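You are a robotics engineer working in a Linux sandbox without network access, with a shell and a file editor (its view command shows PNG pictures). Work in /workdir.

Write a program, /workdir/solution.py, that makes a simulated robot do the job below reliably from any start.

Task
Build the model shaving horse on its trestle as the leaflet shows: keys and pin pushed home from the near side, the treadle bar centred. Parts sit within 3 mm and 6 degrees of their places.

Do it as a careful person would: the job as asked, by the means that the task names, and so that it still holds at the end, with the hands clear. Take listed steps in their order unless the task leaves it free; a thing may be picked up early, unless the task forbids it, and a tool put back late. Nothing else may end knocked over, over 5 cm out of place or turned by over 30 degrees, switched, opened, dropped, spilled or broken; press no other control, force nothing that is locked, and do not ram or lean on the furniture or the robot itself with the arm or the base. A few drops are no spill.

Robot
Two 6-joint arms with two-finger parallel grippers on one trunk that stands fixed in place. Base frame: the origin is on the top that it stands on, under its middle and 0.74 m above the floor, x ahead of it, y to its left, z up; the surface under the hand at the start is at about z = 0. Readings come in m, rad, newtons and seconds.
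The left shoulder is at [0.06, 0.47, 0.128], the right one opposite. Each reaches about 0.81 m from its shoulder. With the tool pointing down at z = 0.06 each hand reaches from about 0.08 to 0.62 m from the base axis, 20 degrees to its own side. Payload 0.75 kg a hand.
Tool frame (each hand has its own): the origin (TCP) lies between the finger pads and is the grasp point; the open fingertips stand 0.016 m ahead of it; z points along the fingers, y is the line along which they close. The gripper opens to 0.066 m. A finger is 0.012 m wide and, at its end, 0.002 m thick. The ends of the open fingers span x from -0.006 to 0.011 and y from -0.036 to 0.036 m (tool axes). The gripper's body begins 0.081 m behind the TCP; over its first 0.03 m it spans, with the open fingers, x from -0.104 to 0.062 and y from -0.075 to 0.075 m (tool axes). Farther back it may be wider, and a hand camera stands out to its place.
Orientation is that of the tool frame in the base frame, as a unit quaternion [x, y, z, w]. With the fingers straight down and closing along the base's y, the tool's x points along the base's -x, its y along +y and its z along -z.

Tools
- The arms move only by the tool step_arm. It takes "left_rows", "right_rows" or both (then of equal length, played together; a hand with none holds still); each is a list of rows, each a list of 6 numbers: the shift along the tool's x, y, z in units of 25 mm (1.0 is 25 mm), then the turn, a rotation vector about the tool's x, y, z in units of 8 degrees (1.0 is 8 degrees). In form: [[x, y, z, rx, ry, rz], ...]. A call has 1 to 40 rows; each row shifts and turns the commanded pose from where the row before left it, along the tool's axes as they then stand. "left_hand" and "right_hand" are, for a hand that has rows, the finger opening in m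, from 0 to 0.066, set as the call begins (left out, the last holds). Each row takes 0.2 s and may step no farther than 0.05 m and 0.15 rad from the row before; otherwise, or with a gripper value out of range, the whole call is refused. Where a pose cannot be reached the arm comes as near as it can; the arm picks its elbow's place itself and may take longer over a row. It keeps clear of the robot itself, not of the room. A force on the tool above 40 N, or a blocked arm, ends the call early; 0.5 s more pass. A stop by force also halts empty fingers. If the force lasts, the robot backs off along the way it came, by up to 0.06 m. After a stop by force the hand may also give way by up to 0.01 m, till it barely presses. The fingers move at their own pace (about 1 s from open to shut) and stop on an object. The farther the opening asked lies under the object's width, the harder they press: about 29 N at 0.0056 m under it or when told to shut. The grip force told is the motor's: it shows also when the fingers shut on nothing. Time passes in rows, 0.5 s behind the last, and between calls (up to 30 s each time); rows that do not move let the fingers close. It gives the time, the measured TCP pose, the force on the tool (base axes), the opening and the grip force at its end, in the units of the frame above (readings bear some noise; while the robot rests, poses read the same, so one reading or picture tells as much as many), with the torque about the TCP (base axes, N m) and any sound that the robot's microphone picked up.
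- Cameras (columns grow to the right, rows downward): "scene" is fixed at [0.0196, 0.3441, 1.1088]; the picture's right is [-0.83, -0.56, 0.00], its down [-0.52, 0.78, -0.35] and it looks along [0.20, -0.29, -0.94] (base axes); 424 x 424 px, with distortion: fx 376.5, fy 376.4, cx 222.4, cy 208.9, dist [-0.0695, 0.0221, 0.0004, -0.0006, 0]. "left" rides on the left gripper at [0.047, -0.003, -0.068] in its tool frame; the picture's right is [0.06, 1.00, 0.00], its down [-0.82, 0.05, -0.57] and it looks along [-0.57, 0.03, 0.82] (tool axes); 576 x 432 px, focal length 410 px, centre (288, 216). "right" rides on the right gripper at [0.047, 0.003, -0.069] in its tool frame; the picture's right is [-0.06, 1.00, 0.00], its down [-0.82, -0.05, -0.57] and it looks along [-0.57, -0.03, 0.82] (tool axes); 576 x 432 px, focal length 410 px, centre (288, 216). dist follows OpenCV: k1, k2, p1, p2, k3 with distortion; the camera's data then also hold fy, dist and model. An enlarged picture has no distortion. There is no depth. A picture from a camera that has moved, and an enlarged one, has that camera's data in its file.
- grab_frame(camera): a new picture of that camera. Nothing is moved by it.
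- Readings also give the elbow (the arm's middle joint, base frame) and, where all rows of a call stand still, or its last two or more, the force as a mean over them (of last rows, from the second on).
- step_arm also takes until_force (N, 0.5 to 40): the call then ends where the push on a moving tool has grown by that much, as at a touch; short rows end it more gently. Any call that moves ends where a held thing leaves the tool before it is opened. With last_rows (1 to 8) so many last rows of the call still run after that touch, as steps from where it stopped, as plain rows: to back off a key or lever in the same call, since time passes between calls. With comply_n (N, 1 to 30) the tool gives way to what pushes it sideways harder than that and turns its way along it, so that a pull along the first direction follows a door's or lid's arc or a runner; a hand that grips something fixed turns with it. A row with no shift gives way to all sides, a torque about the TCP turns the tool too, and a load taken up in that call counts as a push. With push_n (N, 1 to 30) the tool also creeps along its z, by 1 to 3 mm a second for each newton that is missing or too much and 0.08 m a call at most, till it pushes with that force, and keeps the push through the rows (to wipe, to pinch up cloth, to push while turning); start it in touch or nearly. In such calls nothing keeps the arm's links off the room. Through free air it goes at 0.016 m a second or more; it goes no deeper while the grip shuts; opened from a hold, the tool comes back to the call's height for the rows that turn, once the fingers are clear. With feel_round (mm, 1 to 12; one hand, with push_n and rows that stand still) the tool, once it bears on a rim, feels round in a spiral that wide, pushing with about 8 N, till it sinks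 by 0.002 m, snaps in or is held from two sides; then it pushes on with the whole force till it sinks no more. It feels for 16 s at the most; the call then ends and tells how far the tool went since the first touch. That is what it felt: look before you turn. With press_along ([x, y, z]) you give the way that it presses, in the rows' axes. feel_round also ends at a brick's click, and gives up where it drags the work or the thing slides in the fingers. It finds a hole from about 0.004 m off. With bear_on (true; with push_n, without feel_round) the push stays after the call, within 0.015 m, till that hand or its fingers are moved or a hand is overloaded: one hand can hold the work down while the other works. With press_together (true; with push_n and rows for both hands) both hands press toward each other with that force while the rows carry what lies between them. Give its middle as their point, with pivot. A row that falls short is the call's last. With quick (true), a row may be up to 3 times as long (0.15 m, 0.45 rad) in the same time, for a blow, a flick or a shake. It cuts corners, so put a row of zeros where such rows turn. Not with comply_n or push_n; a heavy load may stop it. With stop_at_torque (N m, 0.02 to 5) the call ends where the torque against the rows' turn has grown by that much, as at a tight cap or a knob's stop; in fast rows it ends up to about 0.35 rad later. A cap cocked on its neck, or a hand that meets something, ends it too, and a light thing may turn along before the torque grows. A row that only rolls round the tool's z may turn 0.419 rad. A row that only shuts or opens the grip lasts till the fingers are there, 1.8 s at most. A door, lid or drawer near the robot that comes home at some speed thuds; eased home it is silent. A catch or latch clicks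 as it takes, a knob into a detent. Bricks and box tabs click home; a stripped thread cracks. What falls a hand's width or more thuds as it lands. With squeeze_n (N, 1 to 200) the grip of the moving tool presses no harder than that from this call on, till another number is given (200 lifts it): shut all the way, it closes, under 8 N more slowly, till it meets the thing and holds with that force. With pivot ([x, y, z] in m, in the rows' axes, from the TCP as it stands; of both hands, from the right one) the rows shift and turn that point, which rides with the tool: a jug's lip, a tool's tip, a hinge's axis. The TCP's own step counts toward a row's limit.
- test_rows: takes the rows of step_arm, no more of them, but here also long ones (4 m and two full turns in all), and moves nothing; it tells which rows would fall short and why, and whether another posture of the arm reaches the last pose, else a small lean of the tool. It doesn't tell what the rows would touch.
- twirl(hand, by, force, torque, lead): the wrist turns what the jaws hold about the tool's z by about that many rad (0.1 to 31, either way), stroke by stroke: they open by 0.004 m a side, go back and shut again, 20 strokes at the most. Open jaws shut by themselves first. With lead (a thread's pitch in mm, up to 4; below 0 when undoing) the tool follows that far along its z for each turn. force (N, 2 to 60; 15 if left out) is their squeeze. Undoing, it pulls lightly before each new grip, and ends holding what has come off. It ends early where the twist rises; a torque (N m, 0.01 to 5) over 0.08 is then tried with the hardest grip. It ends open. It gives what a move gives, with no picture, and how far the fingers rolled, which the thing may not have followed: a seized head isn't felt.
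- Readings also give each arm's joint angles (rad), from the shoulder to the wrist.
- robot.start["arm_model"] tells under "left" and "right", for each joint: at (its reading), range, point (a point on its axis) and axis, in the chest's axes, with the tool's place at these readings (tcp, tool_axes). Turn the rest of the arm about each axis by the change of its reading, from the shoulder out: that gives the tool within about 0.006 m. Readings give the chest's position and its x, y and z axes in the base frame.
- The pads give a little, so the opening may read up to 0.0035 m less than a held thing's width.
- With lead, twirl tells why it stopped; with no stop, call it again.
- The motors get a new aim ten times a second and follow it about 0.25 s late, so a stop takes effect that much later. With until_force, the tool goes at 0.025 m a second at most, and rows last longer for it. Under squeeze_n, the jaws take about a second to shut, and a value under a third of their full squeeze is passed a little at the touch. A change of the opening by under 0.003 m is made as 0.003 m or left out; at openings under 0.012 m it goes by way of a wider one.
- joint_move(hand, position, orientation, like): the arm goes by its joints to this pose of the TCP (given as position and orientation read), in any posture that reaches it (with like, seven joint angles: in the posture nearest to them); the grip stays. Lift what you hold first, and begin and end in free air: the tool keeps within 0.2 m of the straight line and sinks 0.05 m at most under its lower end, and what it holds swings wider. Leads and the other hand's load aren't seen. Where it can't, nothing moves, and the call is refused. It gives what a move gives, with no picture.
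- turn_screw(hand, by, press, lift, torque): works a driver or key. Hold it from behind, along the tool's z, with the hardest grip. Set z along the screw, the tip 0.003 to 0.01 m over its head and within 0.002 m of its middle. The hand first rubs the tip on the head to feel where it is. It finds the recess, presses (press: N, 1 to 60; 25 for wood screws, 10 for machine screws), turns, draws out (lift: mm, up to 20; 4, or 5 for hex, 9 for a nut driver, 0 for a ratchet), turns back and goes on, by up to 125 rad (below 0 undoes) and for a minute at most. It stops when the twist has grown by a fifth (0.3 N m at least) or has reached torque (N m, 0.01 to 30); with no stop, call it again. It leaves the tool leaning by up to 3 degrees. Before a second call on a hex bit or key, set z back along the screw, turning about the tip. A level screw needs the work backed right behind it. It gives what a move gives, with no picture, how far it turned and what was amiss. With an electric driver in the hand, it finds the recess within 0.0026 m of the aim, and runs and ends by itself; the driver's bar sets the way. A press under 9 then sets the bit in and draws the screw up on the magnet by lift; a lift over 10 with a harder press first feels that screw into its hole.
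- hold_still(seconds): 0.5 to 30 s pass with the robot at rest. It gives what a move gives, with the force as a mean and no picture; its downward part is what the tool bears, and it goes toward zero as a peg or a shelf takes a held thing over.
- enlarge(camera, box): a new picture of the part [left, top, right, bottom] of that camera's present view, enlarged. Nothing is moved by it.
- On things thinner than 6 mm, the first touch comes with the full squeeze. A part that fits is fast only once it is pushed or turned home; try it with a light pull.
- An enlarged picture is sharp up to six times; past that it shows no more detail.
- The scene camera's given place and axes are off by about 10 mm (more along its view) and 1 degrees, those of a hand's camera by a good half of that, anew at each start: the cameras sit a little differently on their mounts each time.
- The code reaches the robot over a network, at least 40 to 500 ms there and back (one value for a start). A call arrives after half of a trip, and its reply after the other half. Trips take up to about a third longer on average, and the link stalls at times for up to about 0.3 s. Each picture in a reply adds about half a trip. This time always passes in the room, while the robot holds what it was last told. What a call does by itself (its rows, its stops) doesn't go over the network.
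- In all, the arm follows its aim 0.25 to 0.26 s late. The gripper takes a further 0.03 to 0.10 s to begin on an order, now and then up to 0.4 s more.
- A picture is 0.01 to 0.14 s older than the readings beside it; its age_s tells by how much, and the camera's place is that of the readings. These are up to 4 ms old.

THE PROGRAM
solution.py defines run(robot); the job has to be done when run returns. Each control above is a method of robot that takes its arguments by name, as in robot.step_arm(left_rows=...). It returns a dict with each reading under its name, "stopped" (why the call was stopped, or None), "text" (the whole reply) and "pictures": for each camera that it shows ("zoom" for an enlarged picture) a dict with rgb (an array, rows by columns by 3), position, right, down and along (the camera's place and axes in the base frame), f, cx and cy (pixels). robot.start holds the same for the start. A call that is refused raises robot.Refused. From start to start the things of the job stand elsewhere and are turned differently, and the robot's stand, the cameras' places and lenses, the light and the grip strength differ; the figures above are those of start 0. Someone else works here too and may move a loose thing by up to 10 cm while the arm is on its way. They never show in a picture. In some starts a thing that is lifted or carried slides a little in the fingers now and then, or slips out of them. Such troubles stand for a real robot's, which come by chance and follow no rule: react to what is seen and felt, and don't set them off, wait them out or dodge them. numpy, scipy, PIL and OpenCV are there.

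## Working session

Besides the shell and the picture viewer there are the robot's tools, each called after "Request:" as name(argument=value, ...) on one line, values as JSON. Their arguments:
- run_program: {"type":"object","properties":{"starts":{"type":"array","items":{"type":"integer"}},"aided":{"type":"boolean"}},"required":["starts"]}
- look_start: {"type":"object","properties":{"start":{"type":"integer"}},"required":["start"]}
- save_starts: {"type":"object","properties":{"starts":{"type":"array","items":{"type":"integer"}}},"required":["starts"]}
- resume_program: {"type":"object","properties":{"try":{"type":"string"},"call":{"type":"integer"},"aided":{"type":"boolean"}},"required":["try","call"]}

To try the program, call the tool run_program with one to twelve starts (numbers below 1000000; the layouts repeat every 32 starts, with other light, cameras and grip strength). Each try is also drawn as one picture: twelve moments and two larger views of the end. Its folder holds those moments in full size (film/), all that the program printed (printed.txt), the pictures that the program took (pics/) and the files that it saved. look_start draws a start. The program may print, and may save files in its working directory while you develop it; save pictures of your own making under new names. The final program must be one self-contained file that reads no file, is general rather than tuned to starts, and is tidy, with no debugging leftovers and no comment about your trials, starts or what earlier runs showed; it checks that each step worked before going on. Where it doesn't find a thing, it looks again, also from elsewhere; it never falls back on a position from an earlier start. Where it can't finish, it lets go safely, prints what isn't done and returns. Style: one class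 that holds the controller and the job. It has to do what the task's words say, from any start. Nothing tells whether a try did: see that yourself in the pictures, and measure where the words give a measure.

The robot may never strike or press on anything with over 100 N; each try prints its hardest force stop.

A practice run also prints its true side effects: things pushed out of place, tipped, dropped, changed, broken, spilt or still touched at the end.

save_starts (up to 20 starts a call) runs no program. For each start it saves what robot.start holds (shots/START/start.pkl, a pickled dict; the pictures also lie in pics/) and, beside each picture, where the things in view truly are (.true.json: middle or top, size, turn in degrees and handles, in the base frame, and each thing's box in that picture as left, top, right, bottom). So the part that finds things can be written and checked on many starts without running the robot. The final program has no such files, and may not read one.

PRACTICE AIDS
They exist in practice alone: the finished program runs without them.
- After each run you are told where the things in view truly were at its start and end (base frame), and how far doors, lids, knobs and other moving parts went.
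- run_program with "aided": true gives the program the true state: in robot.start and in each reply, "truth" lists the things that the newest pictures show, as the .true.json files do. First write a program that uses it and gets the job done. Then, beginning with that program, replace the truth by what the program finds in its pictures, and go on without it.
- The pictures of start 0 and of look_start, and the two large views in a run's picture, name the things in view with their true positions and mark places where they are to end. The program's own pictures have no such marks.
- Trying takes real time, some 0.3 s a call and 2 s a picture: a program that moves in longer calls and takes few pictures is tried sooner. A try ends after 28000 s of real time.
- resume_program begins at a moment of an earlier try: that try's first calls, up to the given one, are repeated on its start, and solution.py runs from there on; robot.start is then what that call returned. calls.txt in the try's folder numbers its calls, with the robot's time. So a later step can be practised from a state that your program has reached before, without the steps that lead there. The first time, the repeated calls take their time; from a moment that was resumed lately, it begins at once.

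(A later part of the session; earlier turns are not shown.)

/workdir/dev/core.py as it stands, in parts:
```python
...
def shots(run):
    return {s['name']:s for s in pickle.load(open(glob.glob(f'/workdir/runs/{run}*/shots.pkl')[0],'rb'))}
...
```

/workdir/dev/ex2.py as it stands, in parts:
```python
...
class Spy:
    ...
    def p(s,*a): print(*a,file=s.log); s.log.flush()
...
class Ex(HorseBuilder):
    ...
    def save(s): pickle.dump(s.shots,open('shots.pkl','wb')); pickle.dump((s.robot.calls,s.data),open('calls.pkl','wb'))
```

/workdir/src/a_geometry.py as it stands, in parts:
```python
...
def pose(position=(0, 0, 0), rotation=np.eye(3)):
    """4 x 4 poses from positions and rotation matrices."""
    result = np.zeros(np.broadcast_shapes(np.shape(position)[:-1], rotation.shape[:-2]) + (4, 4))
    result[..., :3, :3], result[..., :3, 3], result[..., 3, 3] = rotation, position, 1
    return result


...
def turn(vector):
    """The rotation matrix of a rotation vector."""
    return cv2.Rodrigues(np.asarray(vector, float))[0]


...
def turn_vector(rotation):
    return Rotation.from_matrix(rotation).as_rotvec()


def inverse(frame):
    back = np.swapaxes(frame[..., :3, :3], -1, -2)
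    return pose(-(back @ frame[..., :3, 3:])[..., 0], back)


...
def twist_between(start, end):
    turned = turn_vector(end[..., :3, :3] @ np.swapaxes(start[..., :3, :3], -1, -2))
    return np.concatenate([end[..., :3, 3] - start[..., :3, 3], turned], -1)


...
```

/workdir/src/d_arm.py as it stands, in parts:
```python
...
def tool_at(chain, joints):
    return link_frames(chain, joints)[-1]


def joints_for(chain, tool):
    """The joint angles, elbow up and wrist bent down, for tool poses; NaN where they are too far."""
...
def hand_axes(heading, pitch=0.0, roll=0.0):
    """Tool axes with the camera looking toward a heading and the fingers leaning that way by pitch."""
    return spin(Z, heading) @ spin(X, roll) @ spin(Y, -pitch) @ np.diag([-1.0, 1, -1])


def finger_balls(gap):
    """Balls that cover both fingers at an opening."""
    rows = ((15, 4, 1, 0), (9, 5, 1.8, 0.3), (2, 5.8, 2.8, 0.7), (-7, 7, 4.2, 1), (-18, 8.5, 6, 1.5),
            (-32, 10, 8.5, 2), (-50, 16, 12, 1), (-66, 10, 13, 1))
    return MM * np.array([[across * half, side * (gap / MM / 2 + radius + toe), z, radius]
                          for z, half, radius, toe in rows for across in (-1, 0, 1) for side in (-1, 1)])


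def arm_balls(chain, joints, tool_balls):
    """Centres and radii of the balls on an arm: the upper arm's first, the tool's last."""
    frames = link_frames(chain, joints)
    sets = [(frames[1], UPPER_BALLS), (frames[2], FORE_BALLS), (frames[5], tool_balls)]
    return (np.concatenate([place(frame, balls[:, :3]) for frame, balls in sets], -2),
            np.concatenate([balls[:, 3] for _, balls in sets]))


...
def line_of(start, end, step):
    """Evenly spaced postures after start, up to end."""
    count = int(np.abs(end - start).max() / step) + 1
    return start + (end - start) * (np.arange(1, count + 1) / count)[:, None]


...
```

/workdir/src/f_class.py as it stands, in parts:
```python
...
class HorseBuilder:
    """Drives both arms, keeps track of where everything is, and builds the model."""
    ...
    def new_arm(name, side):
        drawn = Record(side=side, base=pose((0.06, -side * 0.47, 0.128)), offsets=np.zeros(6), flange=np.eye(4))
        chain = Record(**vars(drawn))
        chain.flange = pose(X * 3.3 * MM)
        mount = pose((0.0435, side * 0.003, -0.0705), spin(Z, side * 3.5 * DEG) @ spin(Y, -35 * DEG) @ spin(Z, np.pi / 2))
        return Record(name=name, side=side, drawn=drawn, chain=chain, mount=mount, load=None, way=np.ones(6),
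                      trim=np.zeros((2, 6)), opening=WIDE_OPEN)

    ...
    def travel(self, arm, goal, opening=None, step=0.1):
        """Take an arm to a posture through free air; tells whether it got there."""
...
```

```bash
cd /workdir && cat > /tmp/a2.py <<'E'
import sys; sys.path.insert(0,'/workdir/dev')
from core import *
for run,n0,upto in (('011_start3',3,112),('011_start12',12,135)):
    calls,data=pickle.load(open(f'/workdir/runs/{run}/calls.pkl','rb'))
    st=pickle.load(open(f'/workdir/shots/{n0}/start.pkl','rb'))
    P=lambda r,h: pose(r[h+'_position'],Rotation.from_quat(r[h+'_orientation']).as_matrix())
    cmd={h:P(st,h) for h in HANDS}; ch={h:HorseBuilder.new_arm(h,s).drawn for h,s in zip(HANDS,(-1,1))}
    print(run); clock=0
    for i,(n,k,r) in enumerate(calls[:upto]):
        if n!='step_arm': continue
        h='left' if 'left_rows' in k else 'right'; Q=[joints_for(ch[h],cmd[h])]; Ts=[cmd[h]]
        for w in k[h+'_rows']:
            w=np.array(w); cmd[h]=cmd[h]@pose(w[:3]*.025,turn(w[3:]*8*DEG)); Q.append(joints_for(ch[h],cmd[h])); Ts.append(cmd[h])
        Q=np.array(Q); t=twist_between(cmd[h],P(r,h)); q=np.array(r[h+'_joint angles'])[JOINT_SLOTS]
        print(i,h[0],len(Q)-1,'dt %.1f'%(r['clock']-clock),(t[:3]*1e3).round(0),(t[3:]/DEG).round(1),'dq',((q-Q[-1])*1e3).round(0),'min',Q.min(0)[[1,2,4]].round(2),'max',Q.max(0)[[1,2,4]].round(2),np.abs(Q[:,3]).max().round(1),'STOP' if r['stopped'] else ''); clock=r['clock']
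        if r['stopped']: cmd={h:P(r,h) for h in HANDS}
E
timeout 100 python /tmp/a2.py | sed 's/  */ /g' | head -110
```

```text
011_start3
0 l 9 dt 2.6 [ 4. -2. -4.] [-0.6 0.4 0.1] dq [-6. 15. -1. 13. -9. 1.] min [-0.2 1.32 1.67] max [0.16 1.41 1.9 ] 0.0 
1 r 9 dt 2.5 [ 5. 1. -3.] [ 0.6 0. -0.3] dq [-11. 13. -4. 12. -11. -3.] min [-0.2 1.05 1.76] max [0.35 1.41 1.9 ] 0.0 
2 r 11 dt 3.1 [-3. -4. 4.] [-0.1 0.4 -0.3] dq [-2. -6. -5. 4. 16. -4.] min [-0.2 1.08 1.58] max [0.2 1.41 1.9 ] 0.4 
16 r 21 dt 9.5 [ 1. -2. 4.] [ 0.3 -0.3 0.1] dq [ -2. -11. 7. -3. -5. -3.] min [0.2 0.85 1.58] max [0.62 1.08 1.88] 0.4 
18 r 37 dt 2.9 [ 15. 327. 270.] [ 61.8 33.2 -37.3] dq [ -86. 561. -1846. 804. 410. 133.] min [-0.05 0.56 0.91] max [0.62 2.49 1.88] 1.1 
20 r 29 dt 2.4 [ 71. -24. 144.] [ 51.4 64.1 -72.4] dq [-151. 175. -644. 59. 78. 1792.] min [-0.08 0.67 0.91] max [0.47 2.49 1.31] 1.1 
21 r 29 dt 6.6 [-69. 43. 86.] [ 50.8 64.1 -73.5] dq [ 462. -195. 181. -976. -483. 2749.] min [0.09 0.89 1.19] max [0.32 1.23 1.27] 0.5 
22 r 28 dt 2.5 [-85. 306. 377.] [ 32.6 -3.8 -46.7] dq [ 1346. -188. -835. -1624. -216. 3085.] min [-0.03 1.23 0.99] max [0.09 2.33 1.19] 0.9 
24 r 27 dt 1.3 [-119. 58. 159.] [ 65.8 13.3 -25.4] dq [ 335. -241. 56. -352. -309. 1431.] min [-0.44 1.44 0.48] max [0.08 2.36 1.08] 1.0 
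25 r 27 dt 6.1 [-181. 300. 146.] [ 67.3 13. -24.6] dq [ 496. -225. 334. 1447. -827. -225.] min [0.08 1.36 1.08] max [0.45 1.44 1.54] 0.4 
27 r 32 dt 1.7 [ -79. 147. -144.] [ 13.1 -35.8 28.2] dq [ 277. 337. 255. 1034. -189. -1778.] min [-0.31 1.34 0.69] max [0.45 1.65 1.54] 1.5 
28 r 32 dt 7.2 [132. 275. -69.] [ 14.4 -36.2 28.3] dq [ 307. 745. -922. -113. -406. -300.] min [-0.16 1.5 0.88] max [0.1 1.82 1.3 ] 0.8 
30 r 29 dt 2.0 [113. 407. -52.] [ 19.3 -44.9 35.6] dq [ 524. 1133. -1605. -168. -296. -204.] min [0.01 0.59 0.95] max [0.78 1.89 1.31] 0.6 
32 r 29 dt 1.4 [ 165. 222. -515.] [-30.9 0.3 14.2] dq [ -75. 916. 44. 134. -446. -501.] min [0.01 0.21 0.88] max [1.03 1.89 1.46] 0.4 
33 r 29 dt 4.1 [142. 311. -61.] [ 17.6 -21.2 59.4] dq [ 168. 967. -1471. 49. -146. -867.] min [-0.08 0.2 1.34] max [0.24 1.76 1.61] 0.2 
35 r 27 dt 1.6 [ 79. 331. -532.] [-53.1 9.8 27.4] dq [ 306. 1525. -1001. -98. 278. -439.] min [-0.3 0.38 0.82] max [1.11 1.76 1.34] 0.3 
36 r 27 dt 4.1 [180. 343. 62.] [39.5 14.6 -6.7] dq [ -264. 814. -1344. 788. -246. -532.] min [-0.84 1.24 0.69] max [-0.3 2.74 2.01] 3.1 STOP
37 r 32 dt 7.4 [-2. -4. 0.] [ 0.3 -0.3 -0.1] dq [ 3140. -195. 4. -3217. -990. 188.] min [-0.69 1.19 0.54] max [0.51 1.4 1.71] 3.0 
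38 r 31 dt 4.1 [-62. -7. 582.] [107.4 0.6 -6.6] dq [ -135. -503. -1171. 676. -18. 152.] min [-0.85 1.15 0.73] max [-0.32 2.69 1.99] 3.0 
40 r 30 dt 2.3 [ 86. -55. 170.] [-14.5 -37.6 -44.3] dq [ 2133. 197. -701. -2843. -1347. 686.] min [-1.17 1.57 0.67] max [-0.36 2.69 2.09] 2.9 
41 r 30 dt 0.9 [ 5. -53. 374.] [ 28.9 -9.8 -44.5] dq [ 1473. -238. -932. -1980. -957. 2341.] min [-1.34 2.35 1.7 ] max [-0.73 2.81 2.1 ] 2.1 
42 r 29 dt 0.9 [-168. 80. 576.] [ 84.3 89.6 -58.4] dq [ 1630. -1065. -618. -1476. -379. 4650.] min [-0.73 2.27 1.12] max [0.09 2.58 1.7 ] 1.3 
44 r 35 dt 2.6 [-97. -79. 56.] [ 73. 45.5 -17.9] dq [ 2372. -729. -249. -2799. -368. 2932.] min [-0.86 1.66 1.12] max [0.09 2.27 2.03] 2.6 
45 r 35 dt 0.9 [-186. -267. 530.] [ -3.5 -107.7 34.6] dq [ 969. -1489. -304. -1168. 75. 5722.] min [-0.45 1.69 1.33] max [0.31 1.74 1.78] 1.7 
47 r 22 dt 1.9 [-110. -183. 20.] [ 44.6 -29.1 9.6] dq [ 2567. -869. 147. -2140. -606. 1383.] min [-0.85 1.38 1.24] max [0.31 2. 1.96] 1.8 
48 r 21 dt 0.9 [-181. -366. 433.] [ 84.2 -55.6 -63.6] dq [ 985. -1587. -361. -1228. -114. 1492.] min [-0.69 1.44 1.3 ] max [0.01 1.97 1.8 ] 1.3 
50 r 37 dt 1.5 [ -53. -354. -164.] [-22.4 -0.7 -93.6] dq [ 1245. -1247. 265. -3234. -305. 810.] min [-0.56 1.38 1.3 ] max [0.01 2.13 2.3 ] 2.3 
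51 r 36 dt 0.9 [-188. -421. 448.] [ 88.1 -88.4 -10.3] dq [ 563. -1823. -71. -705. -227. 245.] min [-0.37 1.36 1.37] max [0.22 1.74 1.47] 2.4 
53 r 38 dt 1.4 [ 1. -397. 57.] [ 17.1 -28.1 -59.3] dq [ 1252. -785. -231. -2291. -338. 893.] min [-0.89 1.68 1.13] max [0.22 2.18 2.2 ] 2.1 
54 r 37 dt 2.3 [-107. -246. 453.] [132.4 17.9 -22.3] dq [ -2. -1282. -849. 413. 280. 550.] min [-1.08 1.91 0.81] max [-0.35 2.72 1.48] 1.4 
56 r 33 dt 1.4 [-153. -36. 41.] [26.7 41.5 1.2] dq [ 2277. -1271. -175. -2558. -954. 2541.] min [-1.23 1.89 0.81] max [-0.35 2.77 2.58] 2.2 
57 r 33 dt 0.9 [-212. -136. 453.] [ 91.3 118.6 -61.5] dq [ 1541. -1696. -398. -1334. -59. 4838.] min [-0.36 2.05 1.15] max [0.06 2.28 2.05] 2.0 
59 r 28 dt 1.4 [ -78. -109. 24.] [ 20. 3.2 -29.4] dq [ 2342. -1118. 22. -2406. -1235. 1616.] min [-0.52 1.86 1.15] max [0.06 2.28 2.51] 2.2 
60 r 28 dt 1.1 [ 6. -302. 159.] [ 55.5 94.4 -87. ] dq [ 739. -1183. 107. -1409. -814. 3103.] min [-0.65 1.78 1.9 ] max [-0.45 1.86 2.32] 1.8 
61 r 28 dt 1.2 [-288. -220. 399.] [ 5.9 -126.4 68.6] dq [ 997. -1975. 378. -660. -412. 5258.] min [-0.45 1.54 1.49] max [0.34 1.78 1.9 ] 0.8 
63 r 30 dt 1.4 [-149. -85. -126.] [-15.5 7.7 -10.1] dq [ 2099. -1125. 210. -2705. -433. 1257.] min [-0.99 1.54 1.04] max [0.34 2.2 2.44] 2.2 
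64 r 30 dt 0.9 [-194. -234. 374.] [ 78.8 -50.1 -39.5] dq [ 1010. -1630. -29. -911. -264. 1342.] min [-0.52 1.6 0.97] max [-0.01 1.95 1.51] 2.1 
66 r 31 dt 1.4 [-58. -2. 128.] [58.1 13.5 22.3] dq [ 3162. -951. -281. -1960. -1186. 2759.] min [-0.69 1.94 1.34] max [-0.01 2.21 2.52] 2.1 
67 r 31 dt 7.0 [-152. 109. 296.] [59. 12.2 22.8] dq [2688. -502. -600. 767. -438. 2867.] min [-0.99 2.21 1.85] max [-0.69 2.65 2.25] 1.4 
69 r 31 dt 3.7 [ -11. -153. 221.] [-29.7 72.6 -11.1] dq [ 2605. -477. -471. 2754. -1309. -299.] min [-0.99 1.97 1.85] max [-0.77 2.65 2.48] 1.5 
70 r 30 dt 0.9 [-96. 14. 211.] [-149.3 -53.1 5.2] dq [ 4449. -521. -390. 114. -788. -2457.] min [-1.05 1.89 1.56] max [-0.9 1.97 2.13] 1.5 
71 r 30 dt 2.1 [-354. -182. 632.] [ 86.5 34.5 -15.4] dq [ 1409. -1645. -650. 513. -707. 2110.] min [-1.03 1.88 1.44] max [0.24 2.17 1.89] 1.2 
73 r 34 dt 3.0 [-160. -201. 222.] [ 81.4 102.5 -68.2] dq [ 2319. -592. -1468. 1288. -711. -980.] min [-0.59 1.53 1.44] max [0.24 2.24 3.03] 2.5 
74 r 33 dt 3.9 [-381. -414. 387.] [ -21.8 77.6 -103.5] dq [ 551. -1797. -831. 487. 351. -2264.] min [-0.79 1.71 1.5 ] max [0.24 1.93 1.63] 1.1 
76 r 39 dt 1.9 [-309. -30. -81.] [ 22. -13. -155.3] dq [1265. -849. -883. 2363. 414. -952.] min [-0.53 1.11 1.58] max [0.24 2.36 2.62] 1.9 
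77 r 38 dt 1.1 [-196. -409. 498.] [ 24. -52.9 122.1] dq [ -612. -1268. -1929. 959. 849. -2489.] min [-0.55 1.32 1.35] max [0.12 2.35 1.78] 1.9 
79 r 29 dt 1.5 [-233. 27. -60.] [-21. 3.9 -63. ] dq [ 2135. -1453. -288. 2991. 22. 25.] min [-0.49 0.46 1.35] max [0.47 2.53 3. ] 2.5 
80 r 29 dt 1.3 [-305. -483. -109.] [ 45.4 83.9 136.6] dq [ -94. -1099. -858. 2897. 484. 436.] min [-0.03 0.7 1.67] max [0.33 1.27 2.17] 2.5 
81 r 29 dt 1.0 [-263. -341. 427.] [111.4 11.3 8.6] dq [ 379. -701. -1961. 704. 722. 864.] min [-0.42 1.27 1.43] max [-0.03 2.38 1.67] 2.4 
83 r 32 dt 1.5 [-184. 59. -10.] [-15.5 55.2 -76.8] dq [ 2277. -1775. 149. 2027. -343. -121.] min [-0.97 0.46 1.43] max [0.45 2.4 2.83] 2.5 
84 r 32 dt 1.0 [-426. -384. 150.] [ 95.1 -64.4 64.2] dq [ 937. -1385. -439. 475. -80. 34.] min [-0.2 0.8 1.89] max [0.22 1.41 2.17] 1.6 
85 l 22 dt 5.2 [ 0. -2. 4.] [-0.8 -0. 0.2] dq [ -1. -4. -11. 6. 3. -3.] min [-0.2 1.15 1.09] max [0.05 2.02 1.89] 0.9 
87 l 31 dt 1.8 [-165. 86. 55.] [ 76.8 16.9 -111.8] dq [ 361. -734. 1139. -369. -283. -1791.] min [0.05 0.67 1.21] max [0.82 2.02 1.99] 0.9 
89 l 30 dt 4.7 [ 73. 138. 58.] [ 61.6 -27. -137.4] dq [ -87. 138. -452. -510. 698. -2970.] min [0.08 0.67 1.34] max [0.82 1.73 1.61] 0.8 
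90 l 30 dt 1.7 [-246. -213. 246.] [ 39.4 -80.4 -75.9] dq [ 1229. -513. -113. -1409. 22. -418.] min [0.19 0.88 1.48] max [0.85 0.98 1.85] 0.8 
92 l 33 dt 2.9 [ -3. 3. -50.] [ 55.5 -52.4 -89.4] dq [ 431. 214. -146. -1040. 313. -1585.] min [0.12 0.86 1.56] max [0.85 1.21 1.85] 0.8 
93 l 33 dt 0.9 [ -68. -194. -373.] [90.9 59.4 64.4] dq [ 1135. 511. -382. -2742. 829. -4174.] min [-0.17 0.99 1.04] max [0.12 1.23 1.56] 2.1 
94 l 32 dt 1.3 [-268. -461. 298.] [ 85. 17.6 -55.3] dq [ 1595. 83. -1499. -3162. 1330. -4300.] min [-0.19 1.23 0.51] max [0.32 2.23 1.04] 2.4 
96 l 27 dt 1.4 [-165. -69. 94.] [ 36.6 14. -60.4] dq [ 374. -30. -294. -26. 327. -1174.] min [-0.26 0.73 0.07] max [0.44 2.33 1.88] 2.5 
97 l 26 dt 5.7 [ 5. -245. 166.] [ 39.1 18.5 -69.2] dq [ 447. 427. -1216. -216. 501. -1543.] min [0.44 0.99 1.19] max [0.49 1.43 1.58] 0.7 
99 l 22 dt 3.0 [ -16. -363. -144.] [ 43.9 21.4 -65. ] dq [ 475. 907. -913. 114. 84. -1047.] min [-0.17 0.31 1.19] max [0.79 1.43 1.72] 0.9 
100 l 22 dt 1.0 [ 80. -369. 295.] [ 64.7 -8.8 -68.8] dq [ 694. 1152. -2553. 98. 1497. -2029.] min [-0.48 1.14 0.3 ] max [-0.17 2.8 1.73] 0.9 
102 l 33 dt 1.6 [-151. -239. -63.] [ 80. 16.5 -109.6] dq [ 571. 167. 45. -184. -210. -1848.] min [-0.42 0.27 0.3 ] max [0.68 2.8 1.95] 0.9 
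103 l 33 dt 1.2 [-170. -386. 223.] [ -5.2 -35.6 119.5] dq [ 1255. 19. -708. -1191. -162. -3439.] min [0.34 0.42 1.95] max [0.72 0.99 2.1 ] 0.6 
105 l 26 dt 1.3 [-190. -276. -181.] [ 43.9 -1.3 -15.4] dq [ 863. 350. 73. -738. 191. -40.] min [-0.01 0.2 0.95] max [0.72 1.61 1.95] 0.8 
106 l 26 dt 0.9 [ -46. -472. 231.] [ 18. -48.4 -0.3] dq [ 1466. 802. -1830. -1130. 644. 1111.] min [-0.06 0.2 1.15] max [0.39 2.08 1.6 ] 0.3 
108 l 26 dt 1.4 [ -19. -155. -99.] [ 54.5 2.2 -54. ] dq [ 152. 565. -582. -57. 37. -1260.] min [-0.27 0.29 1.06] max [0.68 2.11 1.8 ] 0.8 
109 l 25 dt 0.9 [ -23. -264. 227.] [ 76.1 40.2 -154.1] dq [ 511. 509. -1477. -533. 322. -3198.] min [-0.15 0.8 1.49] max [0.26 1.7 1.77] 0.8 
011_start12
0 l 9 dt 2.5 [ 3. -2. -7.] [ 0.1 1. -0.1] dq [ 1. 15. 7. 6. -4. -1.] min [-0.2 1.4 1.65] max [0.08 1.43 1.9 ] 0.0 
1 r 11 dt 3.0 [ 4. 1. -2.] [ 0.5 0.3 -0.1] dq [-8. 15. -6. 11. -4. -3.] min [-0.2 0.94 1.88] max [0.33 1.41 1.9 ] 0.0 
2 r 11 dt 3.0 [-2. -4. 2.] [-0. 0.4 0.3] dq [ -4. -13. 12. 6. 4. -10.] min [-0.2 1.07 1.6 ] max [0.21 1.41 1.9 ] 0.4 
16 r 20 dt 9.9 [ 0. -2. 3.] [ 0.4 -0.1 0.2] dq [ -2. -10. 6. 1. -3. -8.] min [0.21 0.77 1.6 ] max [0.66 1.07 1.91] 0.4 
18 r 38 dt 2.9 [ 12. 325. 265.] [ 59.7 35.9 -40.3] dq [ -68. 611. -1918. 865. 492. 138.] min [-0.05 0.48 0.85] max [0.66 2.5 1.91] 1.2 
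20 r 33 dt 2.6 [ 63. 127. 19.] [ 51.3 77.7 -68.6] dq [ 84. 618. -897. -75. 100. 2115.] min [-0.1 0.61 0.85] max [0.49 2.5 1.33] 1.2 
21 r 33 dt 3.7 [-62. 289. 458.] [ 37. 73.7 -103.2] dq [ 1111. 280. -2013. -1095. 584. 4021.] min [-0.46 1.15 1.02] max [0.1 2.24 1.25] 0.9 
23 r 36 dt 1.7 [-21. 225. 338.] [ 73.1 -27.8 -88.1] dq [ 353. 160. -1368. 147. -57. 1806.] min [-0.34 0.3 0.82] max [0.33 2.24 1.77] 1.0 
24 r 35 dt 7.9 [ 75. 89. 456.] [ 72.7 -27. -88.9] dq [ 242. -336. -549. -598. -626. 2043.] min [0.18 1.54 1.38] max [0.41 1.6 1.77] 0.3 
26 r 36 dt 2.7 [-21. -38. 491.] [ -63.3 -101.8 33.5] dq [ 756. -309. -594. -1994. 114. -478.] min [-0.05 1.03 0.72] max [0.41 1.74 1.38] 0.5 
28 r 39 dt 1.5 [-28. 2. 492.] [ -63.7 -101.6 32.9] dq [ 859. -261. -662. -1988. 108. -381.] min [-0.15 1.18 1.33] max [0.15 1.81 1.75] 1.6 
30 r 34 dt 1.4 [-36. -23. 530.] [-73.3 -51.4 68.5] dq [ 537. -425. -547. -1446. 92. -1559.] min [-0.14 1.18 1.34] max [0.27 1.81 1.71] 1.6 
32 r 33 dt 1.4 [ 64. 60. 565.] [-15.2 -55.9 -8.9] dq [ 162. 173. -1584. -526. 756. -1196.] min [-0.33 1.23 0.69] max [0.27 2.73 1.87] 1.6 
34 r 25 dt 1.4 [-127. 36. 298.] [ 60.7 -59.7 -13.5] dq [ 557. -108. -379. -861. 113. 1112.] min [-0.5 1.18 0.69] max [-0.05 2.73 1.52] 1.6 
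35 r 25 dt 5.8 [165. 307. 408.] [ 60.9 -60. -13.7] dq [ 694. 140. -837. 1562. -341. -689.] min [-0.05 1.52 1.14] max [0.16 2.19 1.33] 0.8 
37 r 29 dt 2.3 [214. -22. -62.] [ -4.8 -52.7 -41.5] dq [ -195. 437. -248. 462. -12. -1471.] min [-0.14 1.37 0.81] max [0.24 2.19 1.19] 2.3 
38 r 28 dt 6.4 [ 336. 106. -245.] [ -5.7 -52.9 -41.1] dq [ -234. 944. 60. 1546. -133. -2652.] min [-0.76 1.62 0.83] max [-0.14 2.02 0.87] 1.9 
39 r 28 dt 3.6 [ 59. 190. 124.] [ -7.4 -120.9 60. ] dq [ 469. -154. 381. 2627. -708. -4024.] min [-1. 1.72 0.87] max [0.36 2.18 1.34] 1.2 
41 r 26 dt 3.0 [-25. -10. -90.] [ 7.9 -47.3 -0.9] dq [ -22. 435. 50. 160. 777. -1108.] min [-0.01 1.72 0.08] max [0.36 2.13 1.34] 3.1 STOP
42 r 29 dt 6.6 [-10. 3. -3.] [-0.1 -1.4 -0.5] dq [ 58. -40. 21. -17. -64. 19.] min [-0.96 2.08 1.62] max [0.56 2.31 1.9 ] 2.4 
43 r 29 dt 6.6 [-7. 1. 3.] [-0.2 -0.8 -0.3] dq [ 18. -31. 24. -13. -15. 24.] min [-0.74 2.14 0.95] max [-0.14 2.26 1.67] 1.2 
45 r 26 dt 6.4 [-1. 2. 6.] [ 0. -1.9 -1.3] dq [ 8. -37. 18. 3. -24. 19.] min [-0.18 2.14 0.95] max [-0.04 2.19 1.1 ] 0.5 
46 r 26 dt 6.1 [-2. 2. 4.] [-0.1 -2. -0.9] dq [ 0. -39. 25. 12. -25. -3.] min [-0.04 2.19 1.1 ] max [0.09 2.2 1.27] 0.5 
48 r 29 dt 7.0 [-4. 1. 4.] [ 0.1 -0.7 -0.5] dq [ 6. -20. 19. 3. -6. 20.] min [-0.21 1.27 1.27] max [0.57 2.2 1.88] 0.5 
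50 r 32 dt 7.7 [ 0. 7. -10.] [-1.5 -0.8 -0.6] dq [ 12. 41. -15. -9. -1. 27.] min [0.26 1.27 1.88] max [0.57 1.43 1.97] 0.2 
51 r 32 dt 2.4 [-50. 62. 160.] [-13.7 67.5 72.1] dq [ 39. -129. -490. 262. 507. -1869.] min [0.1 1.43 1.48] max [0.38 1.93 2.02] 0.5 
53 r 29 dt 2.0 [ -4. 224. 160.] [-50.1 27.6 20.4] dq [ 384. 1248. -1669. 67. 1388. -310.] min [-0.89 1.52 0.8 ] max [0.38 2.82 1.92] 0.5 
55 r 33 dt 1.4 [-99. 191. 112.] [ -1.3 -21.5 -98.2] dq [ 491. 709. -1170. 187. 1139. 2036.] min [-0.89 1.2 0.8 ] max [0.3 2.82 2.14] 0.4 
57 r 25 dt 1.4 [ -57. 44. -139.] [-42.3 25. 10.2] dq [ 114. 500. -119. 116. 443. -154.] min [-0.35 1.15 1.05] max [0.25 2.31 2.14] 0.4 
58 r 25 dt 5.8 [-138. -129. -42.] [-41.3 25. 10.3] dq [169. 119. 481. -94. 239. -31.] min [-0.13 1.26 1.44] max [0.3 1.71 1.75] 0.3 
60 r 31 dt 1.6 [-93. -57. 5.] [-52.2 -6.3 -75.4] dq [ 228. 763. -436. 522. 1263. 852.] min [-0.52 1.71 0.46] max [0.33 2.71 1.6 ] 1.0 
62 r 36 dt 1.6 [-187. 38. -78.] [-77.3 -15.4 -39.9] dq [ 947. 508. 285. -495. 546. 1982.] min [-0.34 1.92 0.47] max [0.33 2.71 1.68] 1.0 
63 r 36 dt 1.0 [-168. 8. 2.] [ -42.9 -49.2 -158.4] dq [ 1216. 282. 84. -1179. 593. 4641.] min [-0.09 1.99 1.14] max [0.18 2.19 1.27] 0.7 
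65 r 21 dt 3.4 [ 55. 3. -40.] [-24. -21.9 -77.3] dq [-680. 346. -434. 506. 205. 830.] min [-0.48 2.19 0.19] max [0.31 2.8 1.73] 1.2 
66 r 20 dt 1.0 [-147. -59. -42.] [-44.9 50.4 -0.2] dq [ 120. 292. 168. -314. 490. 541.] min [-0.15 1.67 1.44] max [0.36 2.27 2.1 ] 0.5 
68 r 23 dt 1.4 [ -83. -136. -198.] [-51.9 57. -1.4] dq [ -79. 637. 227. -425. 316. 304.] min [0.02 1.57 1.44] max [0.54 1.8 1.89] 0.5 
69 r 23 dt 5.4 [-123. -172. -84.] [-53. 58.1 -2.4] dq [-153. 521. 188. -584. 479. 374.] min [-0. 1.61 1.39] max [0.02 1.91 1.62] 0.5 
71 r 29 dt 1.9 [-119. -189. -216.] [-101.7 46.5 -65.1] dq [-415. 732. 777. -479. 284. 1359.] min [-0.2 1.4 1.39] max [0.43 2.03 1.9 ] 0.3 
72 l 34 dt 9.0 [ 1. -2. 4.] [-0.4 -0.6 -0.1] dq [ 4. -6. -7. 6. 3. -10.] min [-0.39 1.4 0.49] max [-0.2 2.78 1.9 ] 2.2 
74 l 38 dt 9.1 [-2. -1. -1.] [ 0.6 -0.5 -0.1] dq [ 6. 2. 6. -12. -2. -0.] min [-0.34 0.32 0.51] max [0.96 2.83 1.85] 2.2 
```

```bash
cd /workdir && timeout 60 python - <<'E'
import pickle,re,collections
calls,data=pickle.load(open('/workdir/runs/011_start3/calls.pkl','rb'))
print(calls[18][2]['text']); print([k for k in calls[18][2] if 'left_' not in k and 'right_' not in k])
base=set(calls[0][2].keys())
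for run in ('011_start3','011_start12'):
  calls,data=pickle.load(open(f'/workdir/runs/{run}/calls.pkl','rb'))
  C=collections.Counter()
  for n,k,r in calls:
    if n=='step_arm':
        for l in r['text'].split('\n'):
            if not re.match(r'(clock|left_|right_|chest)',l): C[re.sub(r'[-\d.]+','#',l)[:260]]+=1
  for k,v in C.most_common(): print(v,k)
E
```

```text
clock: 20.6
left_position: [0.327, 0.3611, 0.3359]
left_orientation: [0.173, 0.985, -0.009, 0.009]
left_force: [3.1, -1.7, 1.6]
left_torque: [-0.04, -0.03, 0.02]
left_finger_gap: 0.066
left_grip_force: 0.0
left_joint angles: [0.379, -0.19, 0.0, 1.415, 0.014, 1.895, 0.035]
left_elbow: [0.0623, 0.4692, 0.4339]
right_position: [0.2517, 0.0944, 0.3293]
right_orientation: [0.456, 0.817, 0.347, 0.057]
right_force: [0.9, -0.3, -4.5]
right_torque: [-0.17, 0.16, -0.06]
right_finger_gap: 0.066
right_grip_force: 0.0
right_joint angles: [1.337, 0.513, 0.0, 0.649, -0.29, 1.319, 2.328]
right_elbow: [0.1058, -0.2759, 0.36]
right hand out of reach, approached as far as the arm can: row 9 (row 9: the arm would meet the robot's body; short by 0.012 m and 0.035 rad)
right joints allow a turn about the tool's z of: [0.698, -5.236]
chest position: [0.0001, 0.0001, 0.1279]
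chest axes: [[1.0, 0.0, 0.0], [0.0, 1.0, 0.0], [0.0, 0.0, 1.0]]
['stopped', 'text', 'clock', 'right hand out of reach, approached as far as the arm can', "right joints allow a turn about the tool's z of", 'chest position', 'chest axes']
52 stops so far: #, the hardest at # N
50 right joints allow a turn about the tool's z of: [#, #]
30 right hand out of reach, approached as far as the arm can: row # (row #: the arm would meet the robot's body; short by # m and # rad)
18 left joints allow a turn about the tool's z of: [#, #]
8 left hand out of reach, approached as far as the arm can: row # (row #: the arm is stretched; short by # m and # rad)
7 right hand out of reach, approached as far as the arm can: row # (row #: joint # at its end (# is at the shoulder); short by # m and # rad)
7 left hand out of reach, approached as far as the arm can: row # (row #: the arm would meet the robot's body; short by # m and # rad)
3 right hand out of reach, approached as far as the arm can: row # (row #: the arm is stretched; short by # m and # rad)
1 stopped in row # (right hand): the force on the tool passed its limit at # N (the readings are from after the stop); the commanded pose is now the measured one
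1 right hand out of reach, approached as far as the arm can: row # (row #: the arm can't take that pose from this posture; short by # m and # rad)
1 left hand out of reach, approached as far as the arm can: row # (row #: joint # at its end (# is at the shoulder); short by # m and # rad)
193 stops so far: #, the hardest at # N
135 hardest press of base, trunk or arm so far: # N
124 right joints allow a turn about the tool's z of: [#, #]
87 left joints allow a turn about the tool's z of: [#, #]
22 left hand out of reach, approached as far as the arm can: row # (row #: joint # at its end (# is at the shoulder); short by # m and # rad)
14 right hand out of reach, approached as far as the arm can: row # (row #: the arm would meet the robot's body; short by # m and # rad)
11 right hand out of reach, approached as far as the arm can: row # (row #: joint # at its end (# is at the shoulder); short by # m and # rad)
10 left hand out of reach, approached as far as the arm can: row # (row #: the arm would meet the robot's body; short by # m and # rad)
9 the left upper arm leant on something, up to # N
8 stopped in row # (left hand): the arm was blocked (upper arm on something outside); the commanded pose is now the measured one
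7 right hand out of reach, approached as far as the arm can: row # (row #: the arm is stretched; short by # m and # rad)
2 the left wrist leant on something, up to # N
2 left hand out of reach, approached as far as the arm can: row # (row #: the arm can't take that pose from this posture; short by # m and # rad)
1 stopped in row # (right hand): the force on the tool passed its limit at # N (the readings are from after the stop); the commanded pose is now the measured one
1 stopped in row # (left hand): the force on the tool passed its limit at # N (the readings are from after the stop); the commanded pose is now the measured one
```

```bash
cd /workdir && cat > /tmp/a3.py <<'E'
import sys,re; sys.path.insert(0,'/workdir/dev')
from core import *
A={h:HorseBuilder.new_arm(h,s) for h,s in zip(HANDS,(-1,1))}
tb=np.r_[HAND_BALLS,finger_balls(0.066)]
for run in ('011_start3','011_start12'):
    calls,data=pickle.load(open(f'/workdir/runs/{run}/calls.pkl','rb'))
    for i,(n,k,r) in enumerate(calls):
        if n!='step_arm' or 'meet the robot' not in r['text']: continue
        h='left' if 'left_rows' in k else 'right'; o='left' if h=='right' else 'right'
        q=np.array(r[h+'_joint angles'])[JOINT_SLOTS]; qo=np.array(r[o+'_joint angles'])[JOINT_SLOTS]
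        c,rad=arm_balls(A[h].chain,q,tb); co,ro=arm_balls(A[o].chain,qo,tb)
        d=cdist(c,co)-rad[:,None]-ro; a,b=np.unravel_index(d.argmin(),d.shape)
        m=np.hypot(c[:,0],c[:,1])-rad
        own=cdist(c[11:],c[:5])-rad[11:,None]-rad[:5]; a2,b2=np.unravel_index(own.argmin(),own.shape)
        fo=cdist(c[11:],c[5:9])-rad[11:,None]-rad[5:9]
        bs=np.linalg.norm(c[8:]-A[h].drawn.base[:3,3]+[0,0,0.06],axis=1)-rad[8:]
        print(i,h[0],np.round(r[h+'_position'],2),q.round(1),'other %.3f(%d,%d) mast %.3f(%d z%.2f) upper %.3f(%d,%d) fore %.3f base %.3f'%(d.min(),a,b,m.min(),m.argmin(),c[m.argmin(),2],own.min(),a2+11,b2,fo.min(),bs.min()))
E
timeout 100 python /tmp/a3.py | sed 's/  */ /g'
```

```text
18 r [0.25 0.09 0.33] [ 1.3 0.5 0.6 -0.3 1.3 2.3] other 0.178(54,11) mast 0.123(9 z0.46) upper 0.201(21,4) fore 0.033 base 0.489
22 r [ 0.26 -0.04 0.44] [ 1.3 -0.2 1.5 -0.7 0.8 0.9] other 0.291(26,11) mast 0.146(17 z0.47) upper 0.246(24,4) fore 0.051 base 0.417
24 r [ 0.26 -0.04 0.44] [ 1.3 -0.2 1.5 -0.7 0.8 0.9] other 0.291(26,11) mast 0.146(17 z0.47) upper 0.246(24,4) fore 0.051 base 0.417
40 r [ 0.18 -0.35 0.63] [ 1.3 -1. 1.7 -0.7 0.7 2.3] other 0.641(29,11) mast 0.370(35 z0.60) upper 0.246(24,4) fore 0.051 base 0.398
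41 r [ 0.18 -0.35 0.63] [ 1.3 -1. 1.7 -0.7 0.7 2.3] other 0.640(29,11) mast 0.369(35 z0.60) upper 0.246(24,4) fore 0.051 base 0.398
42 r [ 0.18 -0.35 0.63] [ 1.3 -1. 1.7 -0.7 0.7 2.3] other 0.641(29,11) mast 0.370(35 z0.60) upper 0.246(24,4) fore 0.051 base 0.398
44 r [ 0.21 -0.59 0.59] [ 1.3 -1.2 1.4 -1.1 1.4 2.9] other 0.849(11,11) mast 0.546(11 z0.57) upper 0.170(21,4) fore 0.022 base 0.425
45 r [ 0.21 -0.59 0.59] [ 1.3 -1.2 1.4 -1.1 1.4 2.9] other 0.850(11,11) mast 0.547(11 z0.57) upper 0.169(21,4) fore 0.022 base 0.425
47 r [ 0.15 -0.67 0.56] [ 1.3 -1.6 1.6 -0.9 1.2 2.5] other 0.923(0,11) mast 0.553(0 z0.13) upper 0.203(21,4) fore 0.038 base 0.392
48 r [ 0.16 -0.67 0.55] [ 1.3 -1.6 1.6 -0.9 1.2 2.5] other 0.924(0,11) mast 0.555(0 z0.13) upper 0.204(21,4) fore 0.038 base 0.388
50 r [ 0.15 -0.67 0.55] [ 1.3 -1.6 1.6 -0.9 1.2 2.6] other 0.925(0,11) mast 0.554(0 z0.12) upper 0.206(21,4) fore 0.039 base 0.381
51 r [ 0.16 -0.66 0.55] [ 1.3 -1.6 1.7 -0.9 1.1 2.6] other 0.925(0,11) mast 0.555(0 z0.12) upper 0.206(21,4) fore 0.039 base 0.379
53 r [ 0.16 -0.66 0.55] [ 1.3 -1.6 1.7 -0.9 1.1 2.6] other 0.925(0,11) mast 0.556(0 z0.12) upper 0.207(21,4) fore 0.039 base 0.377
54 r [ 0.13 -0.56 0.51] [ 1.2 -1.6 1.9 -0.6 1.1 2.5] other 0.833(29,11) mast 0.543(29 z0.50) upper 0.216(21,4) fore 0.041 base 0.345
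56 r [ 0.13 -0.56 0.51] [ 1.2 -1.6 1.9 -0.6 1.1 2.5] other 0.833(29,11) mast 0.543(29 z0.50) upper 0.216(21,4) fore 0.041 base 0.345
57 r [ 0.13 -0.56 0.51] [ 1.2 -1.6 1.9 -0.6 1.1 2.5] other 0.832(29,11) mast 0.543(29 z0.50) upper 0.217(21,4) fore 0.041 base 0.345
59 r [ 0.13 -0.56 0.51] [ 1.2 -1.6 1.9 -0.6 1.1 2.5] other 0.833(29,11) mast 0.543(29 z0.50) upper 0.217(21,4) fore 0.041 base 0.345
60 r [ 0.14 -0.55 0.51] [ 1.3 -1.6 1.9 -0.6 1.1 2.4] other 0.823(29,11) mast 0.537(29 z0.50) upper 0.220(21,4) fore 0.041 base 0.344
61 r [ 0.14 -0.54 0.51] [ 1.3 -1.6 1.9 -0.6 1.1 2.4] other 0.811(29,11) mast 0.526(29 z0.49) upper 0.222(21,4) fore 0.041 base 0.338
63 r [ 0.14 -0.54 0.5 ] [ 1.3 -1.6 1.9 -0.6 1.1 2.4] other 0.811(29,11) mast 0.526(29 z0.49) upper 0.222(21,4) fore 0.042 base 0.338
64 r [ 0.14 -0.54 0.51] [ 1.3 -1.6 1.9 -0.6 1.1 2.4] other 0.811(29,11) mast 0.526(29 z0.49) upper 0.222(21,4) fore 0.042 base 0.338
66 r [ 0.14 -0.54 0.51] [ 1.3 -1.6 1.9 -0.6 1.1 2.4] other 0.809(29,11) mast 0.524(29 z0.49) upper 0.223(21,4) fore 0.042 base 0.337
69 r [-0.12 -0.64 0.66] [ 1.3 -1.4 1.5 1.3 0.8 -0.3] other 0.917(0,11) mast 0.554(0 z0.15) upper 0.245(24,4) fore 0.050 base 0.408
70 r [-0.12 -0.64 0.66] [ 1.3 -1.4 1.5 1.3 0.8 -0.3] other 0.917(0,11) mast 0.554(0 z0.15) upper 0.245(24,4) fore 0.050 base 0.408
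71 r [-0.08 -0.59 0.67] [ 1.3 -1.4 1.5 0.9 0.7 -0.7] other 0.916(0,11) mast 0.554(0 z0.15) upper 0.247(24,4) fore 0.052 base 0.407
74 r [-0.14 -0.69 0.46] [ 1.2 -1.6 1.1 0.7 1.9 -0. ] other 0.923(0,11) mast 0.552(0 z0.13) upper 0.165(19,4) fore 0.011 base 0.447
80 r [-0.08 -0.7 0.55] [ 1.3 -1.1 0.4 0.5 2.2 0.2] other 0.898(0,11) mast 0.544(0 z0.18) upper 0.141(19,4) fore 0.001 base 0.500
81 r [-0.08 -0.7 0.55] [ 1.3 -1.1 0.4 0.5 2.2 0.2] other 0.898(0,11) mast 0.544(0 z0.18) upper 0.141(19,4) fore 0.001 base 0.500
83 r [-0.1 -0.74 0.5 ] [ 1.3 -1.6 1. 0.5 1.8 0.1] other 0.923(0,11) mast 0.555(0 z0.13) upper 0.178(19,4) fore 0.015 base 0.459
84 r [-0.1 -0.74 0.49] [ 1.3 -1.6 1. 0.5 1.8 0.1] other 0.924(0,11) mast 0.555(0 z0.13) upper 0.179(19,4) fore 0.016 base 0.456
87 l [0.29 0.14 0.19] [ 1.3 0.1 1.8 -0.9 1.3 1. ] other 0.641(11,0) mast 0.138(10 z0.32) upper 0.227(24,4) fore 0.035 base 0.354
90 l [0.27 0.07 0.34] [ 1.3 0.3 0.8 -0.6 1.9 -1.7] other 0.614(22,0) mast 0.109(21 z0.39) upper 0.158(11,4) fore 0.012 base 0.480
92 l [0.27 0.07 0.34] [ 1.3 0.3 0.8 -0.6 1.9 -1.7] other 0.614(22,0) mast 0.109(21 z0.39) upper 0.158(11,4) fore 0.012 base 0.480
93 l [0.27 0.07 0.34] [ 1.3 0.3 0.8 -0.6 1.9 -1.7] other 0.611(22,0) mast 0.108(21 z0.39) upper 0.157(11,4) fore 0.011 base 0.479
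94 l [0.28 0.07 0.36] [ 1.3 0.4 0.7 -0.7 1.9 -1.6] other 0.603(22,0) mast 0.121(21 z0.40) upper 0.152(11,4) fore 0.010 base 0.489
96 l [0.28 0.06 0.36] [ 1.3 0.4 0.7 -0.7 1.9 -1.6] other 0.603(22,0) mast 0.121(21 z0.40) upper 0.152(11,4) fore 0.010 base 0.489
102 l [ 0.32 -0.01 0.31] [ 1.3 0.7 0.5 -0.8 1.7 -0.9] other 0.512(21,0) mast 0.123(9 z0.43) upper 0.186(11,4) fore 0.018 base 0.492
18 r [0.25 0.1 0.33] [ 1.3 0.6 0.6 -0.3 1.3 2.3] other 0.172(66,11) mast 0.122(9 z0.45) upper 0.200(21,4) fore 0.033 base 0.491
26 r [ 0.32 -0.25 0.62] [ 1.3 -0.2 1.2 -1.6 1.4 0.7] other 0.467(17,11) mast 0.200(10 z0.60) upper 0.222(24,4) fore 0.031 base 0.463
28 r [ 0.32 -0.25 0.62] [ 1.3 -0.2 1.1 -1.6 1.4 0.7] other 0.468(17,11) mast 0.200(10 z0.60) upper 0.222(24,4) fore 0.031 base 0.463
30 r [ 0.32 -0.25 0.62] [ 1.3 -0.2 1.1 -1.6 1.4 0.7] other 0.468(17,11) mast 0.200(10 z0.60) upper 0.222(24,4) fore 0.031 base 0.463
32 r [ 0.32 -0.25 0.62] [ 1.3 -0.2 1.1 -1.6 1.4 0.7] other 0.468(17,11) mast 0.200(10 z0.60) upper 0.222(24,4) fore 0.031 base 0.463
34 r [ 0.32 -0.25 0.62] [ 1.3 -0.2 1.1 -1.6 1.4 0.7] other 0.468(17,11) mast 0.200(10 z0.60) upper 0.222(24,4) fore 0.031 base 0.463
51 r [ 0.18 -0.16 0.2 ] [ 1.3 0.3 1.4 -0.2 2. 0.7] other 0.322(10,11) mast 0.123(10 z0.37) upper 0.165(11,4) fore 0.008 base 0.333
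60 r [ 0.2 -0.4 0.06] [ 1. 0.4 2.3 -0.4 1.7 2.3] other 0.542(8,11) mast 0.267(10 z0.11) upper 0.124(11,0) fore 0.017 base 0.119
62 r [ 0.2 -0.4 0.06] [ 1. 0.4 2.3 -0.4 1.7 2.3] other 0.542(8,11) mast 0.265(10 z0.11) upper 0.124(11,0) fore 0.017 base 0.119
63 r [ 0.2 -0.4 0.06] [ 1. 0.4 2.3 -0.4 1.7 2.3] other 0.542(8,11) mast 0.265(10 z0.11) upper 0.124(11,0) fore 0.017 base 0.119
89 l [0.19 0.11 0.1 ] [ 1.3 0.2 1.7 -0.2 1.3 -1.6] other 0.459(17,0) mast 0.083(22 z0.20) upper 0.227(24,4) fore 0.035 base 0.332
90 l [0.19 0.11 0.1 ] [ 1.3 0.2 1.7 -0.2 1.3 -1.6] other 0.459(17,0) mast 0.083(22 z0.20) upper 0.227(24,4) fore 0.035 base 0.332
92 l [0.19 0.11 0.1 ] [ 1.3 0.2 1.7 -0.2 1.3 -1.6] other 0.460(17,0) mast 0.083(22 z0.20) upper 0.227(24,4) fore 0.035 base 0.331
93 l [0.19 0.11 0.1 ] [ 1.3 0.2 1.7 -0.2 1.3 -1.6] other 0.460(17,0) mast 0.083(22 z0.20) upper 0.227(24,4) fore 0.035 base 0.331
95 l [0.19 0.11 0.1 ] [ 1.3 0.2 1.7 -0.2 1.3 -1.6] other 0.460(17,0) mast 0.083(22 z0.20) upper 0.227(24,4) fore 0.035 base 0.331
97 l [0.19 0.11 0.1 ] [ 1.3 0.2 1.7 -0.2 1.3 -1.6] other 0.460(17,0) mast 0.083(22 z0.20) upper 0.227(24,4) fore 0.035 base 0.331
98 l [0.18 0.08 0.06] [ 1.3 0.4 1.6 -0.1 1.4 0.1] other 0.385(21,0) mast 0.096(11 z0.14) upper 0.225(24,4) fore 0.033 base 0.371
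123 l [0.27 0.17 0.66] [ 1.3 -0.1 0.7 -0.8 1.3 1.4] other 0.644(29,3) mast 0.231(19 z0.65) upper 0.229(24,4) fore 0.037 base 0.506
124 l [0.26 0.17 0.66] [ 1.3 -0.1 0.7 -0.8 1.3 1.4] other 0.646(29,3) mast 0.231(19 z0.65) upper 0.229(24,4) fore 0.037 base 0.506
128 l [0.06 0.44 0.59] [ 0.3 -1.5 2.2 1.1 0.1 0.2] other 0.874(19,3) mast 0.406(19 z0.52) upper 0.257(24,4) fore 0.060 base 0.296
255 r [0.18 0.01 0.17] [ 1.3 0.3 1.3 -0. 1.3 0.3] other 0.170(22,25) mast 0.099(17 z0.26) upper 0.229(24,4) fore 0.036 base 0.424
256 r [0.18 0.01 0.17] [ 1.3 0.3 1.3 -0. 1.3 0.3] other 0.169(22,25) mast 0.099(17 z0.26) upper 0.229(24,4) fore 0.036 base 0.424
257 r [0.18 0.01 0.18] [ 1.3 0.3 1.3 -0. 1.3 0.3] other 0.169(22,25) mast 0.099(17 z0.26) upper 0.229(24,4) fore 0.036 base 0.425
258 r [0.18 0.01 0.19] [ 1.3 0.3 1.3 -0. 1.3 0.3] other 0.166(22,25) mast 0.096(17 z0.28) upper 0.229(24,4) fore 0.036 base 0.426
```

```bash
cd /workdir && timeout 60 python - <<'E'
import pickle,numpy as np,glob
for run in ('011_start3','011_start12'):
    calls,data=pickle.load(open(f'/workdir/runs/{run}/calls.pkl','rb'))
    for h in ('left','right'):
        print(run,h,[r[h+'_joint angles'][0] for n,k,r in calls if n=='step_arm' and h+'_rows' in k and 'meet the robot' in r['text']][:40], 'max',max(r[h+'_joint angles'][0] for n,k,r in calls if n=='step_arm'))
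for f in glob.glob('/workdir/runs/00[678]*/shots.pkl'):
    S=pickle.load(open(f,'rb'))
    print(f,[max(s['read'][h+'_joint angles'][0] for s in S) for h in ('left','right')])
E
cat > solution.py <<'E'
import sys; sys.path.insert(0,'/workdir/dev')
from ex2 import *
def run(robot):
    e=Ex(robot); L,R=e.arms
    def test(a,Q):
        rows=[];T=a.command
        for q in Q:
            U=tool_at(a.drawn,q); d=inverse(T)@U; T=U
            rows.append([float(x) for x in np.r_[d[:3,3]/0.025,turn_vector(d[:3,:3])/(8*DEG)]])
        r=e.robot.test_rows(**{a.name+'_rows':rows}); return r['text']
    try:
        park=[joints_for(a.chain,pose([0.33,-a.side*0.36,0.33],hand_axes(a.side*20*DEG))) for a in e.arms]
        for a,q in zip(e.arms,park): e.p(e.travel(a,q))
        for a in e.arms:
            for q1 in ([1.0,-0.2,1.9,0,1.4,0],[1.0,0.2,1.5,0,1.4,0],[1.0,-0.1,1.2,0,1.4,0]):
                q1=np.array(q1); Q=list(line_of(a.joints,q1,0.15))+[q1+[d,0,0,0,0,0] for d in np.arange(0.1,1.2,0.05)]
                e.p(a.name,q1,len(Q)-22,test(a,Q))
            q1=park[a is R]; Q=[q1-[d,0,0,0,0,0] for d in np.arange(0.1,3,0.1)]
            e.p(a.name,'outward',q1,test(a,Q))
        for h0 in (1.45,1.6,1.75):
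            q=np.array([h0,-0.2,1.9,0,1.4,0]); T=tool_at(R.drawn,q)
            try:
                r=e.robot.joint_move(hand='right',position=T[:3,3].tolist(),orientation=Rotation.from_matrix(T[:3,:3]).as_quat().tolist(),like=[h0,-0.2,0,1.9,0,1.4,0])
                e.p('jm',h0,r['right_joint angles'],r['stopped'])
            except robot.Refused as x: e.p('refused',h0,x)
        e.p(robot.start['arm_model'])
    finally: e.save()
E
```

```text
011_start3 left [1.337, 1.337, 1.339, 1.339, 1.339, 1.339, 1.337] max 1.339
011_start3 right [1.337, 1.339, 1.339, 1.337, 1.335, 1.335, 1.335, 1.337, 1.272, 1.314, 1.3, 1.335, 1.339, 1.246, 1.246, 1.246, 1.246, 1.335, 1.335, 1.335, 1.339, 1.337, 1.337, 1.339, 1.335, 1.236, 1.339, 1.339, 1.319, 1.326] max 1.339
011_start12 left [1.337, 1.337, 1.339, 1.339, 1.339, 1.339, 1.339, 1.34, 1.344, 0.346] max 1.344
011_start12 right [1.339, 1.335, 1.337, 1.337, 1.337, 1.339, 1.337, 0.993, 0.997, 0.997, 1.337, 1.339, 1.339, 1.34] max 1.34
/workdir/runs/007_start9/shots.pkl [1.229, 1.007]
/workdir/runs/006_start9/shots.pkl [0.901, 0.728]
/workdir/runs/008_start9/shots.pkl [0.918, 0.962]
```

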